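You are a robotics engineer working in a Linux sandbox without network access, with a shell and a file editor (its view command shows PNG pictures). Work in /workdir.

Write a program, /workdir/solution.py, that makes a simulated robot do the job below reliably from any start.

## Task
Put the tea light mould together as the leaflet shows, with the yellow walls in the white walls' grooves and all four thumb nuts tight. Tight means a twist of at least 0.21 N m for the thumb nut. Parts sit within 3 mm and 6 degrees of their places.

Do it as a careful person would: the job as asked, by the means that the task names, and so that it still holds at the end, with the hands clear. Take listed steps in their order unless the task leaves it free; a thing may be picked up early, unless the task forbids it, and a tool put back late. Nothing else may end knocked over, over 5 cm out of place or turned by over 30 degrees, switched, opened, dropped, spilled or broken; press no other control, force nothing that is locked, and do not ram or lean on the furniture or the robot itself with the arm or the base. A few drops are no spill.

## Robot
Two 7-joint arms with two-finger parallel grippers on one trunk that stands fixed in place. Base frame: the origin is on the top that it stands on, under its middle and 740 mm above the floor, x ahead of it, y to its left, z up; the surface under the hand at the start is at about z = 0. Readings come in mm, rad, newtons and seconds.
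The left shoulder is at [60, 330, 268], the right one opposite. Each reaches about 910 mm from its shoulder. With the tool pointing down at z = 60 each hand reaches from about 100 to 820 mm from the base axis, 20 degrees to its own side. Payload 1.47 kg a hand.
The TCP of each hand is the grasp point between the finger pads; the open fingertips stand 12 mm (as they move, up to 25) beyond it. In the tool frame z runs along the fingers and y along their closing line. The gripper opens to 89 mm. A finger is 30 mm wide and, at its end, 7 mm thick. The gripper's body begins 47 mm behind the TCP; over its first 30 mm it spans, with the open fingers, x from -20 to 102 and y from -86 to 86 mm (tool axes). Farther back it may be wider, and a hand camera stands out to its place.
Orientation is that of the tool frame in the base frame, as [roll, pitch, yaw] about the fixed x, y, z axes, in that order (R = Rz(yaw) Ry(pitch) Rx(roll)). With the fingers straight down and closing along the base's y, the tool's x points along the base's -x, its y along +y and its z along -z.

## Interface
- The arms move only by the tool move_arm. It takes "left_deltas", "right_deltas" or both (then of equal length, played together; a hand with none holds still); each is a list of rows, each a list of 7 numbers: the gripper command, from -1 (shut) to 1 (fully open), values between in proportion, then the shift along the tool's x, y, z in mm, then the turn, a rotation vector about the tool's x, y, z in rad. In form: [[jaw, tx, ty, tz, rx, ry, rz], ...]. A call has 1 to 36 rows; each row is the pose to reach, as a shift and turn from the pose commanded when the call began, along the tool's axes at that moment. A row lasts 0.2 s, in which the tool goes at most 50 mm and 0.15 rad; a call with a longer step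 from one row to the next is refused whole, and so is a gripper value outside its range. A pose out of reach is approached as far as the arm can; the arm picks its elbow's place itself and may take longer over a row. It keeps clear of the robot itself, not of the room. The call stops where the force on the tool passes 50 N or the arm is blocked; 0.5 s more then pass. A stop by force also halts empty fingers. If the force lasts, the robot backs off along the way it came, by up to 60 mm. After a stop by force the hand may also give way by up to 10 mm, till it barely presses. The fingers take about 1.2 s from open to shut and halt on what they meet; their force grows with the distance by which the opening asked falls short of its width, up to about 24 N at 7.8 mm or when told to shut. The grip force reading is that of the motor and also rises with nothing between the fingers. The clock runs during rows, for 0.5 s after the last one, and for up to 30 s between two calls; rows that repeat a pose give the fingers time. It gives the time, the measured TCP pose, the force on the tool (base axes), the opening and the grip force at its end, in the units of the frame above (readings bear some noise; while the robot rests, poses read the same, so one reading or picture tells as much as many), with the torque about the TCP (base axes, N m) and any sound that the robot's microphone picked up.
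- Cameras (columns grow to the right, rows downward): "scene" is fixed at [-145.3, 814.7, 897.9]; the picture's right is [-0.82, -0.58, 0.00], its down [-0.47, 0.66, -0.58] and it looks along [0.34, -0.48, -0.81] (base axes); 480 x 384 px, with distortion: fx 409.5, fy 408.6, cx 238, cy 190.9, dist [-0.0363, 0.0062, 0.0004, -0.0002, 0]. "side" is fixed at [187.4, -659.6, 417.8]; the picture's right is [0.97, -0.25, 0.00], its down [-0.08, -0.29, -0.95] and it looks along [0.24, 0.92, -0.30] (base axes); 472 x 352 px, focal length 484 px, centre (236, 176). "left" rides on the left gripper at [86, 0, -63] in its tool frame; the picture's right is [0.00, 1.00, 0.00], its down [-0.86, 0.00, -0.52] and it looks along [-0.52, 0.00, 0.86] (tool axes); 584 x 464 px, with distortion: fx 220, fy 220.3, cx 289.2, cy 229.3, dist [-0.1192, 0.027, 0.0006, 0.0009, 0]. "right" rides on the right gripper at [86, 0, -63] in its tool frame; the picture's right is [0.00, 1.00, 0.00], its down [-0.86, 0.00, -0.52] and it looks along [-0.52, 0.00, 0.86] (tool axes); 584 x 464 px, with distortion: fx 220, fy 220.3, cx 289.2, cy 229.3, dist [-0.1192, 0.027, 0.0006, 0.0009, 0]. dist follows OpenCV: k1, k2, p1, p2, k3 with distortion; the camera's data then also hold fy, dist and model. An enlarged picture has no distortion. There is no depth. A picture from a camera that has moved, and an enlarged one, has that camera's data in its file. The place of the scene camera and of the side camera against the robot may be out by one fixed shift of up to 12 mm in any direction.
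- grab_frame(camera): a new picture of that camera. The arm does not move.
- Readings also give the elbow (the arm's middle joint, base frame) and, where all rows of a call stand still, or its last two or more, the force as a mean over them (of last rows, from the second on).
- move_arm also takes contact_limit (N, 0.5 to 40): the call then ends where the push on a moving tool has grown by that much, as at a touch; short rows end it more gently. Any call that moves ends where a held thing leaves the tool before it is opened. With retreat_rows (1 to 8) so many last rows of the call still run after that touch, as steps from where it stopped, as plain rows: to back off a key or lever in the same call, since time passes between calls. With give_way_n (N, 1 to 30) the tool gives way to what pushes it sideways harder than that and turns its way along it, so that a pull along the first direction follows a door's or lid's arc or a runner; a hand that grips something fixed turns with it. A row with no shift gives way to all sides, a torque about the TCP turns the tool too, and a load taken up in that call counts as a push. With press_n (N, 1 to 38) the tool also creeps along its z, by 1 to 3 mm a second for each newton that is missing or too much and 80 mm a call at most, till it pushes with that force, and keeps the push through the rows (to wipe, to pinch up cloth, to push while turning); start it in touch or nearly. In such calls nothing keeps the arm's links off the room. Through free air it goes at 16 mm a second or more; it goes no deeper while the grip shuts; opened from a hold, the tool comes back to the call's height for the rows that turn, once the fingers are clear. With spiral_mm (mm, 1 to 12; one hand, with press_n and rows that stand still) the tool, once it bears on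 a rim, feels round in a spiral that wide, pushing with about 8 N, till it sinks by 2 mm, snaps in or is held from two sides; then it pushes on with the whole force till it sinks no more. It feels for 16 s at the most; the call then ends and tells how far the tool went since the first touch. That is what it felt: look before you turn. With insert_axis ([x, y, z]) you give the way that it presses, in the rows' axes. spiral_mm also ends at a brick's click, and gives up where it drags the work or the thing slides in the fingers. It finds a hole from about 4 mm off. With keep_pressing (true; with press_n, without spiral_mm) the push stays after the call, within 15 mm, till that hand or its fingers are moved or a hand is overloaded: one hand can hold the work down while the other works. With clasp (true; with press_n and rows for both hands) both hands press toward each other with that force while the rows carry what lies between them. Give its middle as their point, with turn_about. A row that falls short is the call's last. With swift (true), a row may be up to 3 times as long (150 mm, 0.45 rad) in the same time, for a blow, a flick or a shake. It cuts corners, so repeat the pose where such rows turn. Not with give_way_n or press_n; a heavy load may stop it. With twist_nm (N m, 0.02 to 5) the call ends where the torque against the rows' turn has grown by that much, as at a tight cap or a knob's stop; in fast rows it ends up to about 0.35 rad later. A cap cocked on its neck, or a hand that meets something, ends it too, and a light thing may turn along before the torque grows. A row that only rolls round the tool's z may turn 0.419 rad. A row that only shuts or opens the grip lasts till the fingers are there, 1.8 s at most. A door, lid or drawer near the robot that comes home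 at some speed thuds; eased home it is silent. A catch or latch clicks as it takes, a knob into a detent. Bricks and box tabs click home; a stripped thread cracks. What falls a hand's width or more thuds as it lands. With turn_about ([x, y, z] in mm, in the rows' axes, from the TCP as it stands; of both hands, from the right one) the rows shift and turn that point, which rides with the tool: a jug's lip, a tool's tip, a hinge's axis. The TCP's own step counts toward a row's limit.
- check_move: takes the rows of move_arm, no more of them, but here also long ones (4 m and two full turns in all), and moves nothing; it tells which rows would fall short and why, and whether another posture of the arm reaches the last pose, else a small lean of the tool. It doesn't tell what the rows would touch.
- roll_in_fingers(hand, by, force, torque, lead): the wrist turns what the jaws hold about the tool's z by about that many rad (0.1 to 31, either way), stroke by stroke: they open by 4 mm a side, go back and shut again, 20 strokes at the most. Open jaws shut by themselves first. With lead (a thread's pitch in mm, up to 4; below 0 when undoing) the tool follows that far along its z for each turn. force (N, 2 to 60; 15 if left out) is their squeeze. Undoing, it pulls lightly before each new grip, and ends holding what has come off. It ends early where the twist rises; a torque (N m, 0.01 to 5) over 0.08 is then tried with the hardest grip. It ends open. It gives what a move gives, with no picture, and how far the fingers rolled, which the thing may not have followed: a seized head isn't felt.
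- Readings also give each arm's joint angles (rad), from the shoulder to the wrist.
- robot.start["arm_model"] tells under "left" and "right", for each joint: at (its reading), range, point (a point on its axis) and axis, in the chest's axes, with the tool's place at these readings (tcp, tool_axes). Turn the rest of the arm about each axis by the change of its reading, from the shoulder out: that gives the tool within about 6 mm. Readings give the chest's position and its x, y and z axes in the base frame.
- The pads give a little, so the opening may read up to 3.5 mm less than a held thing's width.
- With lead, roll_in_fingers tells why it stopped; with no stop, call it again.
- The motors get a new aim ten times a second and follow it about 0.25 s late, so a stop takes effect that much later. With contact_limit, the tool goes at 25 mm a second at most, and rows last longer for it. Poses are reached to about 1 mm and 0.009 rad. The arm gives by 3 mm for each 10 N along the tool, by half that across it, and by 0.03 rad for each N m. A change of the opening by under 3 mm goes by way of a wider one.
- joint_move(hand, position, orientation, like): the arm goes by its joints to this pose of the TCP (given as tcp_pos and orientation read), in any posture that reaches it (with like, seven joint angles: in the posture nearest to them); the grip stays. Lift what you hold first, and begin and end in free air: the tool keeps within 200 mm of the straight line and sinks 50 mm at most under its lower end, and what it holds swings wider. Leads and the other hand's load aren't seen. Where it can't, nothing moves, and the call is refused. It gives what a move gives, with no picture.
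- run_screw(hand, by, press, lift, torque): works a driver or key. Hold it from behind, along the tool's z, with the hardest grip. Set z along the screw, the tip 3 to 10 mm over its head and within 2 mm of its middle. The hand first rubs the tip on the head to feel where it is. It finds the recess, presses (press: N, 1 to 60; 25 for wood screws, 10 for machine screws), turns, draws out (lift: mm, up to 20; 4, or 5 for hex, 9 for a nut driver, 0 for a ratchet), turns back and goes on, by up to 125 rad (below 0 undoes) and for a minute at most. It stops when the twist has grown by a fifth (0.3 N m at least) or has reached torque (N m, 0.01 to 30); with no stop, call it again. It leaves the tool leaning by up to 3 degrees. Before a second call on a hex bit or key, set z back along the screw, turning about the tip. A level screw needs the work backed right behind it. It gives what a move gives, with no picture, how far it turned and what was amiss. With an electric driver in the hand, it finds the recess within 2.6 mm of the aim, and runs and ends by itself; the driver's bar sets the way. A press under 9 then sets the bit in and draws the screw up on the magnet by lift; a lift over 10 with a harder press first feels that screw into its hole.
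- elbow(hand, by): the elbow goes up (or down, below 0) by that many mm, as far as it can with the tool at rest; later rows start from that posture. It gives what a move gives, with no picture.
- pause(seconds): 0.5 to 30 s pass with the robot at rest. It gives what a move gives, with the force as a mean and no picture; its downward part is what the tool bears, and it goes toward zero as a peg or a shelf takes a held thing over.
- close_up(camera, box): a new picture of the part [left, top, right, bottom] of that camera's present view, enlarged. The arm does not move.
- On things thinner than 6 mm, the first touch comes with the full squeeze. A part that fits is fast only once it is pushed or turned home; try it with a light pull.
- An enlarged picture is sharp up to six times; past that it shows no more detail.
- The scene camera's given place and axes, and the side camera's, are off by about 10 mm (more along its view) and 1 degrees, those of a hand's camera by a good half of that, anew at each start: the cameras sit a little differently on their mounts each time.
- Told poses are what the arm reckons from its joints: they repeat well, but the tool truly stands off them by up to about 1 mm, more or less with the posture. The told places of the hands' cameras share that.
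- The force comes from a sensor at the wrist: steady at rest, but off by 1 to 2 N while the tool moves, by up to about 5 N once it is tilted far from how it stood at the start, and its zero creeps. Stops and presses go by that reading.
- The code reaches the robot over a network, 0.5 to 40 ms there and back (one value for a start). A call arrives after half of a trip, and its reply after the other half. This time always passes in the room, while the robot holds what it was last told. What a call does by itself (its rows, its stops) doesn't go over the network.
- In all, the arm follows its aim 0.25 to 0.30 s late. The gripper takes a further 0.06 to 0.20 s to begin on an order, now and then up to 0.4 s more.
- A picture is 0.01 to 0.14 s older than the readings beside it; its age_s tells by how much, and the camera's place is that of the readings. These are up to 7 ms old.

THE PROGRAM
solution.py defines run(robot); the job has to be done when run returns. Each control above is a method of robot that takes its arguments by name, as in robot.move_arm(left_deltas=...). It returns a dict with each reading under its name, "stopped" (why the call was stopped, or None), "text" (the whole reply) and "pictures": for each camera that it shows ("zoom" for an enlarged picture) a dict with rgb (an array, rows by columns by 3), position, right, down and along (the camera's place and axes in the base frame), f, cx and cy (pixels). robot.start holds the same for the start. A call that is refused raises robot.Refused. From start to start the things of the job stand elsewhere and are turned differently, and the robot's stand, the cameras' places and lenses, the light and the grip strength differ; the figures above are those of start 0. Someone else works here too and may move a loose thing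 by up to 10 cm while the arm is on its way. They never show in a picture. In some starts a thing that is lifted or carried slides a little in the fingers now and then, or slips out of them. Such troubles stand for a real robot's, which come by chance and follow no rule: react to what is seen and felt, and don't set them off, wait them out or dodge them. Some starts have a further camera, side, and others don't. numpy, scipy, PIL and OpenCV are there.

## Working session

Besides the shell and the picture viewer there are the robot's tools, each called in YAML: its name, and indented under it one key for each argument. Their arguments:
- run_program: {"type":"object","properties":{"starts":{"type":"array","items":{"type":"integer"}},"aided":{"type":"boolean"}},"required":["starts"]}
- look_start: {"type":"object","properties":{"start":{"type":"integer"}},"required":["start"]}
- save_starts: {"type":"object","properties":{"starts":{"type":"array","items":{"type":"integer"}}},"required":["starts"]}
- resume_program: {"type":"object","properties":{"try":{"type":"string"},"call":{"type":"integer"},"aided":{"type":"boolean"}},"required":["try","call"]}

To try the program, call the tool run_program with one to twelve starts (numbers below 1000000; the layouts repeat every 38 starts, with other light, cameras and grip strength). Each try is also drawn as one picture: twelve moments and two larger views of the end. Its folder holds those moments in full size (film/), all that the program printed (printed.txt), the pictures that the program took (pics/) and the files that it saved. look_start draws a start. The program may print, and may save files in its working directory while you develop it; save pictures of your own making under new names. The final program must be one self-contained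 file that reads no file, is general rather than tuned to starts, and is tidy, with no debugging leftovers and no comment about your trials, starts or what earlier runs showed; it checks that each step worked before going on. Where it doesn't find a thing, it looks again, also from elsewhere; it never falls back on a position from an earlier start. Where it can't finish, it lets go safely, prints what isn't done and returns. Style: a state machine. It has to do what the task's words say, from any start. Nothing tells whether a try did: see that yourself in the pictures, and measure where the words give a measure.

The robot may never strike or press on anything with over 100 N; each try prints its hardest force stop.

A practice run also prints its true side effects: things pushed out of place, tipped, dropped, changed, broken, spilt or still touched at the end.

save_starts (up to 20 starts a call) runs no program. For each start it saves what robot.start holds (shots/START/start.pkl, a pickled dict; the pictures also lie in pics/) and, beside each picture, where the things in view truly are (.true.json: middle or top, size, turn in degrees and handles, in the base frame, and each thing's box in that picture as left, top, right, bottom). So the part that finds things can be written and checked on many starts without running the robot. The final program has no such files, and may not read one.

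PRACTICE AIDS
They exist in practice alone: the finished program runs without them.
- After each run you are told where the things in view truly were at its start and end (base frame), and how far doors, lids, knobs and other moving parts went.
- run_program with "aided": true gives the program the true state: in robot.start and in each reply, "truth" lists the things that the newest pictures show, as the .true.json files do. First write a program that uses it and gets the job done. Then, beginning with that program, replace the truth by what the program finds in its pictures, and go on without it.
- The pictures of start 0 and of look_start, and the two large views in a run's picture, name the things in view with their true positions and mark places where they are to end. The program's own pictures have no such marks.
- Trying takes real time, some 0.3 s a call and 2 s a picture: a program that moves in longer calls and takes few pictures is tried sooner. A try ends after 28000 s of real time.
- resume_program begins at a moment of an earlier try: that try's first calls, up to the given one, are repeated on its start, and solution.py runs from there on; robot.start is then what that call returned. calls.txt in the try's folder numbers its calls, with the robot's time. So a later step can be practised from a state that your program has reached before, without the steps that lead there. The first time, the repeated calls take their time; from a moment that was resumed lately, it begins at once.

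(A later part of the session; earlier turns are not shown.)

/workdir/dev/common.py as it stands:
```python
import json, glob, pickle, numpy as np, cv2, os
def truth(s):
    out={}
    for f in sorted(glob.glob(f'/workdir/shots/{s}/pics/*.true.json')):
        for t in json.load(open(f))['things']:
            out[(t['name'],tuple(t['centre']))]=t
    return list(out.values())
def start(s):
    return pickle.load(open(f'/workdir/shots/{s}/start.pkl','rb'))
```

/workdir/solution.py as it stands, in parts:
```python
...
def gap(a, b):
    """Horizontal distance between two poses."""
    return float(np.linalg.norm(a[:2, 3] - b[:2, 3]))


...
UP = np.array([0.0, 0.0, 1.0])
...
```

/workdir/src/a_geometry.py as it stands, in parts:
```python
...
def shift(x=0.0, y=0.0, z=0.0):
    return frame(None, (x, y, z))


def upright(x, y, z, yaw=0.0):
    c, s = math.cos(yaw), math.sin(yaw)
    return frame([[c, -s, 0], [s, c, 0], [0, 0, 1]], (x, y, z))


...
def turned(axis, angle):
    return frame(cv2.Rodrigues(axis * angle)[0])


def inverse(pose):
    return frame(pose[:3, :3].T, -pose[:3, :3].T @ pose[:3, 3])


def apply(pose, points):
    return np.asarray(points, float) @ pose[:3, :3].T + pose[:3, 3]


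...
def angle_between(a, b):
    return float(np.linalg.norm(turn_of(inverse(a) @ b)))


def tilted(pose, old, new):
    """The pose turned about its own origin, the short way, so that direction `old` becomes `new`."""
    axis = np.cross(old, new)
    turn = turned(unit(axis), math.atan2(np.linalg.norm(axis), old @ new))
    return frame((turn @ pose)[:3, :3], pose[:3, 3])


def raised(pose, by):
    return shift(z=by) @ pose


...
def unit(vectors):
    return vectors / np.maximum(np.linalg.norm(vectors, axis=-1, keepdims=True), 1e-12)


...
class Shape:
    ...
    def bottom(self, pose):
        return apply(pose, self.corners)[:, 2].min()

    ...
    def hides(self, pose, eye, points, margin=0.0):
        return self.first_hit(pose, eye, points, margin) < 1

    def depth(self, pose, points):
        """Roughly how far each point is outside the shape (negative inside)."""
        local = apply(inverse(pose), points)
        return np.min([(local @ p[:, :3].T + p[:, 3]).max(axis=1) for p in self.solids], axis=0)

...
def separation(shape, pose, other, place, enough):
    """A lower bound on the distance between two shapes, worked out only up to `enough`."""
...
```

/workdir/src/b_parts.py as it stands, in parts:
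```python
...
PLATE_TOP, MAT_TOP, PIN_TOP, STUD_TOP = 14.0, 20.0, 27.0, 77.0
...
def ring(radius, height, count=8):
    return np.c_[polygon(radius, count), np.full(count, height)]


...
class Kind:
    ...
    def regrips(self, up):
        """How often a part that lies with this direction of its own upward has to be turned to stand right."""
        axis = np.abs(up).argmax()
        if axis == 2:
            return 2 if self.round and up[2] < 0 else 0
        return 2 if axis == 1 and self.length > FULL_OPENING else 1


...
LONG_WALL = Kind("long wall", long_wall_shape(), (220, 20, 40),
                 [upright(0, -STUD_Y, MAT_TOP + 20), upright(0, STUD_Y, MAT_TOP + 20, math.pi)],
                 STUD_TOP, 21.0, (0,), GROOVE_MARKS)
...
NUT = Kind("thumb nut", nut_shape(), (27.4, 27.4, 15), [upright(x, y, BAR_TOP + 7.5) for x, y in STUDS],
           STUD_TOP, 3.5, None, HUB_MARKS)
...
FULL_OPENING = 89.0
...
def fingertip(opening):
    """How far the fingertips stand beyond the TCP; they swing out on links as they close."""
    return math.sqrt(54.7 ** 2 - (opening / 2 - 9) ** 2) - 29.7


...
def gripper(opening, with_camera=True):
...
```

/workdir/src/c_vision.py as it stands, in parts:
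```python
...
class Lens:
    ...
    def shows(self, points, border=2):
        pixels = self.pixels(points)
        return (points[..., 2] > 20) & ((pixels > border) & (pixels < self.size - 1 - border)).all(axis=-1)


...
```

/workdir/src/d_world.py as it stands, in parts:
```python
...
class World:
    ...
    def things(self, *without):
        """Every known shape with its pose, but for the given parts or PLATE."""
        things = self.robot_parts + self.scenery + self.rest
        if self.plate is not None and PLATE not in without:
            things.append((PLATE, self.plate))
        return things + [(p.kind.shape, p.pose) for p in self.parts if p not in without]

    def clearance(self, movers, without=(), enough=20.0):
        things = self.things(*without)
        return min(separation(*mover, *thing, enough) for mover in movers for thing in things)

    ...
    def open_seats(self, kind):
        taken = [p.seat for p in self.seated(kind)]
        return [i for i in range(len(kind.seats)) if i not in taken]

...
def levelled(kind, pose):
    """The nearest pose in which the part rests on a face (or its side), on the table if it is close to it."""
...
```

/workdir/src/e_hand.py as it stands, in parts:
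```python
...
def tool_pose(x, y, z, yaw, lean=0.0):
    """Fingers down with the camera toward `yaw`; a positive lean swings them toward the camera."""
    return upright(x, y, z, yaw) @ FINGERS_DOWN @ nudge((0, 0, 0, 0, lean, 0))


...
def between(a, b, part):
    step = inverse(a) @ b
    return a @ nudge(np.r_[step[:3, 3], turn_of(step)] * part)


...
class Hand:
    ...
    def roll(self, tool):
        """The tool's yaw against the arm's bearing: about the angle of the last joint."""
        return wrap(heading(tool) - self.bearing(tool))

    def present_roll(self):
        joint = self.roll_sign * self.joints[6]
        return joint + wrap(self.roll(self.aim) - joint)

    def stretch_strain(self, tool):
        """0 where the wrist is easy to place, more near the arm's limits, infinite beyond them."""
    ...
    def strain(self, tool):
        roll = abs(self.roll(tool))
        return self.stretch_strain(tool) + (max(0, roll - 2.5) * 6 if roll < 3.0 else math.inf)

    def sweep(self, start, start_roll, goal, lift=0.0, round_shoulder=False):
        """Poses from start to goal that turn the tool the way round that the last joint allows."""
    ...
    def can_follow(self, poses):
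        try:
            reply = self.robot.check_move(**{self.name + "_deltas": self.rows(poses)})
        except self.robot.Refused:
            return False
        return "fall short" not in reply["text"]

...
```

```bash
cd /workdir && cat > src/f_plan.py <<'E'


# ----------------------------------------------------------------------------
# Planning: which hand, which hold, which seat, and by which way
# ----------------------------------------------------------------------------

CARRY_HEIGHT = 105.0        # of a carried part's underside: over the studs and nuts
HOVER = 95.0                # how far back from a hold the hand looks before it goes in
LEANS = (0.0, 0.25, -0.25, 0.5, -0.5, 0.75)
LEAN_RANGE = (-0.56, 1.6)   # farther back, the camera would meet the table
TWELFTHS = np.arange(24) * math.pi / 12
PAD_CORNERS = np.array([(x, 0, z) for x in (-15, 15) for z in (0, -36)])
PAD = np.array([(x, 0, z) for x in np.arange(-14.25, 15, 1.5) for z in np.arange(-0.75, -36, -1.5)])
PAD_CELL = 1.5 ** 2


class Hold:
    """A way to hold a part: the tool's pose in the part's frame, and the width between the fingers."""

    def __init__(self, tool, width, price):
        self.tool, self.width, self.price = tool, width, price

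    @property
    def fingertips(self):
        return self.tool @ shift(z=fingertip(self.width))


@functools.lru_cache(maxsize=None)
def seating_holds(kind):
    """The holds from which a part can go to its seat, the plainest first."""
    offsets = (0.0, 30.0, -30.0) if kind is LONG_WALL else (0.0,)
    sides = (0.0, math.pi) if kind is LONG_WALL else (0.0,)
    holds = []
    for lean, offset, side in itertools.product(LEANS[:1] if kind is NUT else LEANS, offsets, sides):
        height = kind.tip_height - kind.height / 2 + 8.0 * abs(math.sin(lean))
        tool = tool_pose(offset, 0, height, 0.0, lean) @ shift(7.0 * np.sign(lean), 0, -fingertip(kind.width))
        holds.append(Hold(turned(UP, side) @ tool, kind.width, 7 * abs(lean) ** 0.5 + abs(offset) / 8))
    return sorted(holds, key=lambda hold: hold.price)


def slant_price(rotation):
    """What a tool's attitude (in the base frame) counts against a hold; infinite if it is out of the question."""
    lean, side = math.atan2(rotation[2, 0], -rotation[2, 2]), abs(rotation[2, 1])
    return 2 * lean ** 2 + 12 * side if LEAN_RANGE[0] < lean < LEAN_RANGE[1] and side < 0.6 else math.inf


def turning_holds(part):
    """Holds for a part as it lies, each with the direction in the part that is to be up when it is set down."""
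    kind, holds = part.kind, []
    lying_up = part.pose[2, :3]
    bases = [turned(UP, turn) for turn in (TWELFTHS if kind.round else TWELFTHS[::6])]
    bases += [turned(X_AXIS, turn) for turn in (math.pi / 2, -math.pi / 2)]
    for basis, angle, (axis, sign) in itertools.product(bases, TWELFTHS, itertools.product((0, 2), (1, -1))):
        attitude, up = basis @ turned(Y_AXIS, angle), sign * basis[:3, axis]
        width = kind.size[np.abs(basis[:3, 1]).argmax()]
        price = slant_price((part.pose @ attitude)[:3, :3]) + slant_price(tilted(attitude, up, UP)[:3, :3])
        if price == math.inf or width > FULL_OPENING - 8 or kind.regrips(up) > kind.regrips(lying_up) + (not is_level(part)):
            continue
        along = basis[:3, 0] if kind.length > FULL_OPENING and abs(basis[0, 0]) > 0.5 else attitude[:3, 0]
        reach = kind.length / 4
        for offset, lift in itertools.product((0, reach, -reach), (0, 6, 14)):
            tips = shift(*offset * along + lift * lying_up) @ attitude @ shift(z=10)
            for way, margin in ((lying_up, 1.6), (up, -0.5)):
                lack = (kind.shape.corners @ way).min() + margin - (apply(tips, PAD_CORNERS) @ way).min()
                tips = shift(*max(lack, 0) * way) @ tips
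            touching = kind.shape.depth(np.eye(4), apply(tips, PAD + (0, width / 2 - 0.6, 0))) < 0
            if touching.sum() * PAD_CELL > 25:
                extra = 25 * kind.regrips(up) + 150 / (touching.sum() * PAD_CELL) + 3 * abs(offset) / reach + lift / 6
                holds.append((Hold(tips @ shift(z=-fingertip(width)), width, price + extra), up))
    return sorted(holds, key=lambda pair: pair[0].price)


def is_level(part):
    return angle_between(part.pose, levelled(part.kind, part.pose)) < 0.3


class Station:
    """A tool pose at which a part is taken or left, with the opening of the fingers there."""

    def __init__(self, tool, opening, cost, seat=None):
        self.tool, self.opening, self.cost, self.seat = tool, opening, cost, seat


class Plan:
    def __init__(self, hand, part, hold, pick, place, plate):
        self.hand, self.part, self.width, self.pick = hand, part, hold.width, pick
        self.on_part = inverse(part.pose) @ pick.tool       # the tool in the frame of the lying part
        self.in_hand = inverse(hold.tool)                   # the held part in the tool's frame
        self.cost = (hold.price + pick.cost + place.cost + gap(pick.tool, place.tool) / 1000
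                     + 0.1 * abs(hand.roll(pick.tool) - hand.roll(place.tool)) + 3 * (not hand.calibrated))
        self.attempts = 0
        self.aim_at(place, plate)

    def aim_at(self, place, plate):
        self.place = place
        self.target = inverse(plate) @ place.tool @ self.in_hand    # where the part goes, in the plate's frame

    @property
    def load(self):
        return self.part, self.in_hand

    def over(self, tool):
        """The tool pose raised so that the held part is at carrying height."""
        return raised(tool, max(CARRY_HEIGHT - self.part.kind.shape.bottom(tool @ self.in_hand), 0.0))


class Planner:
    def __init__(self, world, hands):
        self.world, self.hands = world, hands
        self.spurned = []       # tool poses at which something went wrong

    # --- ways ---

    def room(self, tool, opening, load=None, enough=16.0):
        """The clearance of the gripper at a pose, and of its load: (part, pose in the tool's frame)."""
        movers = [(gripper(round(opening)), tool)]
        if load is None:
            return self.world.clearance(movers, (), enough)
        return self.world.clearance(movers + [(load[0].kind.shape, tool @ load[1])], [load[0]], enough)

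    def ways(self, hand, start, start_roll, goal, opening, load=None):
        """Lists of poses from start to goal that stay in reach and clear of everything known."""
        needed = min(self.room(pose, opening, load) for pose in (start, goal)) - 1.0
        limit = max(hand.stretch_strain(start), hand.stretch_strain(goal)) + 3
        for lift, round_shoulder in itertools.product((0.0, 70.0, 170.0, 260.0), (False, True)):
            poses = hand.sweep(start, start_roll, goal, lift, round_shoulder)
            halfway = [between(a, b, 0.5) for a, b in zip(poses, poses[1:])]
            if all(hand.stretch_strain(p) <= limit and self.room(p, opening, load) >= needed for p in poses + halfway):
                yield poses

    def lifting(self, plan, tool):
        """The poses by which a part is lifted: straight up, but first out from under the clock face."""
        start = tool
        movers = [(gripper(round(plan.width)), raised(tool, 35)), (plan.part.kind.shape, raised(tool @ plan.in_hand, 35))]
        if any(separation(*mover, *thing, 4.0) < 4 for mover in movers for thing in self.world.scenery):
            start = raised(tool, 3) @ shift(z=-50)
        return [start, plan.over(start)]

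    def rehearse(self, plan):
        """Whether the arm can go through the whole plan."""
        hand, hover = plan.hand, plan.pick.tool @ shift(z=-HOVER)
        poses = thinned(hand.sweep(hand.aim, hand.present_roll(), hover, round_shoulder=True), 12) + [plan.pick.tool]
        if plan.part.seat is None:
            lifted, over = self.lifting(plan, plan.pick.tool)[-1], plan.over(plan.place.tool)
            across = next(self.ways(hand, lifted, hand.roll(lifted), over, plan.width, plan.load), None)
            if across is None:
                return False
            poses += [lifted] + thinned(across, 16) + [plan.place.tool, plan.place.tool @ shift(z=-HOVER)]
        return hand.can_follow(poses)

    def viewpoints(self, hand, spot, roll):
        """A few tool poses at that roll from which the camera has a plate-sized spot in sight, the best first."""
        away = spot[:2, 3] - hand.shoulder[:2]
        bearing, distance = math.atan2(away[1], away[0]), np.linalg.norm(away)
        rim = apply(spot, ring(1.0, MAT_TOP, 12) * (125, 70, 1))
        aside, options = upright(0, 0, 0, bearing + roll)[:2, 1] * 55, []
        for back, lean, height in itertools.product((0, 60, -60, 130, -130, 220, -220), (0.0, 0.35, -0.35), (175, 290)):
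            tool = tool_pose(*hand.shoulder[:2] + unit(away) * (distance - back) + aside, height, bearing + roll, lean)
            camera, fingers = tool @ hand.mount, gripper(round(hand.opening), False)
            seen = hand.lens.shows(apply(inverse(camera), rim), 15) & ~fingers.hides(tool, camera[:3, 3], rim, 3)
            if hand.strain(tool) < 4 and seen.mean() > 0.5 and self.room(tool, hand.opening, enough=25) >= 25:
                options.append((hand.strain(tool) + abs(back) / 100 + 2 * abs(lean) + height / 25 - 6 * seen.mean(), tool))
        return [tool for _, tool in sorted(options, key=lambda option: option[0])[:3]]

    # --- stations ---

    def station(self, hand, part, tool, width, seat=None, placing=False):
        """The station at a tool pose, or None if the arm does not reach it or the gripper does not fit."""
        ways_out = [tool @ shift(z=-HOVER)] + [raised(tool, 70)] * placing
        slant = math.hypot(*tool[:2, 2])
        cost = max(map(hand.strain, [tool] + ways_out)) + (0.15 + 1.2 * slant ** 4) * abs(hand.roll(tool))
        if cost == math.inf or gripper(round(width)).bottom(tool) < 0.5:
            return None
        cost += 4 * sum(gap(tool, bad) < 25 and angle_between(tool, bad) < 0.4 for bad in self.spurned)
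        poses = [tool] + [between(tool, way_out, share) for way_out in ways_out for share in (0.3, 1)]
        stations = []
        for play, price in ((16, 0.0), (10, 1.0), (6, 3.0), (3.5, 8.0)):
            opening = min(width + play, FULL_OPENING)
            room = self.world.clearance([(gripper(round(opening)), pose) for pose in poses], [part], 8.0)
            if room > 0.7:
                stations.append(Station(tool, opening, cost + price + (8.0 - room) ** 2 / 10, seat))
            if room > 5 or room < -7:
                break
        return min(stations, key=lambda s: s.cost, default=None)

    def picks(self, hand, part, hold, turns):
        tools = [part.pose @ turned(UP, turn) @ hold.tool for turn in turns]
        return [s for s in (self.station(hand, part, tool, hold.width) for tool in tools) if s]

    def seat_places(self, hand, part, hold):
        kind, stations = part.kind, []
        for seat, turn in itertools.product(self.world.open_seats(kind), kind.turns):
            tool = self.world.plate @ kind.seats[seat] @ turned(UP, turn) @ hold.tool
            stations.append(self.station(hand, part, tool, hold.width, seat, True))
        return [s for s in stations if s]

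    def free_spots(self, part, count=6):
        """Open places on the table where the hands work well, with their price; the best, well apart."""
        grid = np.array(list(itertools.product(range(180, 520, 20), range(-260, 660, 20), [10.0])))
        room = np.min([shape.depth(pose, grid) for shape, pose in self.world.things(part)], axis=0)
        wanted = max(part.kind.length / 2 + 40, 110)
        prices = np.maximum(wanted - room, 0) / 12 + np.linalg.norm(grid - part.pose[:3, 3], axis=1) / 800
        for hand in self.hands:
            near_plate = gap(shift(*hand.shoulder), self.world.plate) < 500
            prices += [min(hand.stretch_strain(tool_pose(x, y, 30, 0)), 1.0 + 3 * near_plate) for x, y, _ in grid]
        spots = []
        for i in np.argsort(prices):
            if room[i] > 30 and len(spots) < count and all(math.dist(grid[i, :2], s[1:]) > 70 for s in spots):
                spots.append((prices[i], *grid[i, :2]))
        return spots

    def table_places(self, hand, part, hold, up, spots):
        """Stations that leave the part on the table with that direction of its own upward."""
        stance = tilted(np.eye(4), up, UP)
        finger_height = apply(stance @ hold.fingertips, PAD_CORNERS)[:, 2].min()
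        stance = raised(stance, max(-part.kind.shape.bottom(stance), 1.6 - finger_height))
        stations = []
        for (price, x, y), turn in itertools.product(spots, TWELFTHS[::2]):
            pose = upright(x, y, 0, turn) @ stance
            station = self.station(hand, part, pose @ hold.tool, hold.width, placing=True)
            room = station and self.world.clearance([(part.kind.shape, pose)], [part], 35.0)
            if station and room > 10:
                station.cost += price + (35 - room) / 8
                stations.append(station)
        return stations

    # --- plans ---

    def combine(self, hand, part, hold, picks, places):
        return [Plan(hand, part, hold, pick, place, self.world.plate) for pick in picks for place in places]

    def direct_plans(self, part):
        """Plans that take an upright part straight to a seat."""
        plans = []
        for hold, hand in itertools.product(seating_holds(part.kind) if part.upright else (), self.hands):
            if len(plans) > 3 and hold.price + 3 * (not hand.calibrated) > min(plan.cost for plan in plans) + 1:
                continue
            picks = self.picks(hand, part, hold, part.kind.turns)
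            plans += self.combine(hand, part, hold, picks, self.seat_places(hand, part, hold) if picks else [])
        return plans

    def shunt_plans(self, part, variety=10):
        """Plans that set the part down on the table, in a better place or a better way up, to be gripped anew."""
        if part.kind.round and abs(part.pose[2, 2]) < 0.999:
            part.pose = part.pose @ turned(UP, math.atan2(part.pose[2, 1], part.pose[2, 0]))
        plans, spots = [], self.free_spots(part)
        for (hold, up), hand in itertools.product(turning_holds(part), self.hands):
            picks = self.picks(hand, part, hold, [0.0])
            if picks and separation(gripper(round(hold.width + 5)), hold.tool, part.kind.shape, np.eye(4), 2.0) > 0.5:
                places = sorted(self.table_places(hand, part, hold, up, spots), key=lambda s: s.cost)[:5]
                plans += self.combine(hand, part, hold, picks, places)
                if len(plans) > 5 * variety:
                    break
        return plans

    def tightening_plans(self, nut):
        hold = seating_holds(NUT)[0]
        return [Plan(hand, nut, hold, pick, pick, self.world.plate)
                for hand in self.hands for pick in self.picks(hand, nut, hold, NUT.turns)]

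    def places_for_load(self, plan, to_seat):
        """Where the part that is in the hand can go, the best first."""
        hand, part, hold = plan.hand, plan.part, Hold(inverse(plan.in_hand), plan.width, 0.0)
        places = self.seat_places(hand, part, hold) if to_seat else []
        spots = self.free_spots(part)
        ups = [sign * axis for axis in np.eye(3) for sign in (1, -1)]
        for up in sorted(ups, key=part.kind.regrips):
            if not places and slant_price(tilted(hold.tool, up, UP)[:3, :3]) < math.inf:
                places = self.table_places(hand, part, hold, up, spots)
        return sorted(places, key=lambda s: s.cost + 0.1 * abs(hand.roll(s.tool) - hand.present_roll()))


def thinned(poses, count):
    return [poses[int(i)] for i in np.linspace(len(poses) - 1, 0, min(count, len(poses)), endpoint=False)[::-1]]
E
cat dev/t_plan.py
```

```text
import sys,time; sys.path.insert(0,'/workdir/dev')
from common import *; from S import *
class R:
    def check_move(s,**k): return {'text':'ok'}
    Refused=Exception
def true_world(s):
    r=R(); r.start=start(s); hands=[Hand(r,n) for n in('left','right')]
    w=World(hands)
    for t in truth(s):
        if t['name'] in NAMES: w.parts.append(Part(NAMES[t['name']],true_pose(t)))
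        elif t['name']=='mould plate': w.plate=true_pose(t)
        elif 'leaflet' in t['name']: w.scenery.append((LEAFLET,upright(*t['centre'][:2],0,math.radians(t['yaw']+90))@shift(x=-96)))
        elif t['name']=='resin clock face': w.scenery.append((CLOCK,shift(*t['centre'][:2])))
    w.note_rest(); hands[0].calibrated=True
    return w,hands
if __name__=='__main__':
  for s in map(int,sys.argv[1:]):
    w,hands=true_world(s); P=Planner(w,hands); out=[]; t0=time.time()
    for k in LEAFLET_ORDER:
        while w.open_seats(k) and w.loose(k):
            plan=P.best([p for part in w.loose(k) for p in P.direct_plans(part)])
            if plan is None:
                part=w.loose(k)[0]; out.append(f"NONE:{k.name}{part.pose[:2,3].round()}"); seat=w.open_seats(k)[0]; part.on_plate=k.seats[seat]
            else:
                part=plan.part; seat=plan.place.seat; part.on_plate=plan.target; plan.hand.calibrated=True
                lean=math.asin(np.clip(plan.pick.tool[2,0],-1,1))
                out.append(f"{plan.hand.name[0]}{plan.cost:.0f}"+(f"/{lean:.2f}" if abs(lean)>.1 else ''))
            part.seat=seat; part.pose=w.plate@part.on_plate
        out.append('|')
    print(s,' '.join(out),f'{time.time()-t0:.0f}s',flush=True)
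```

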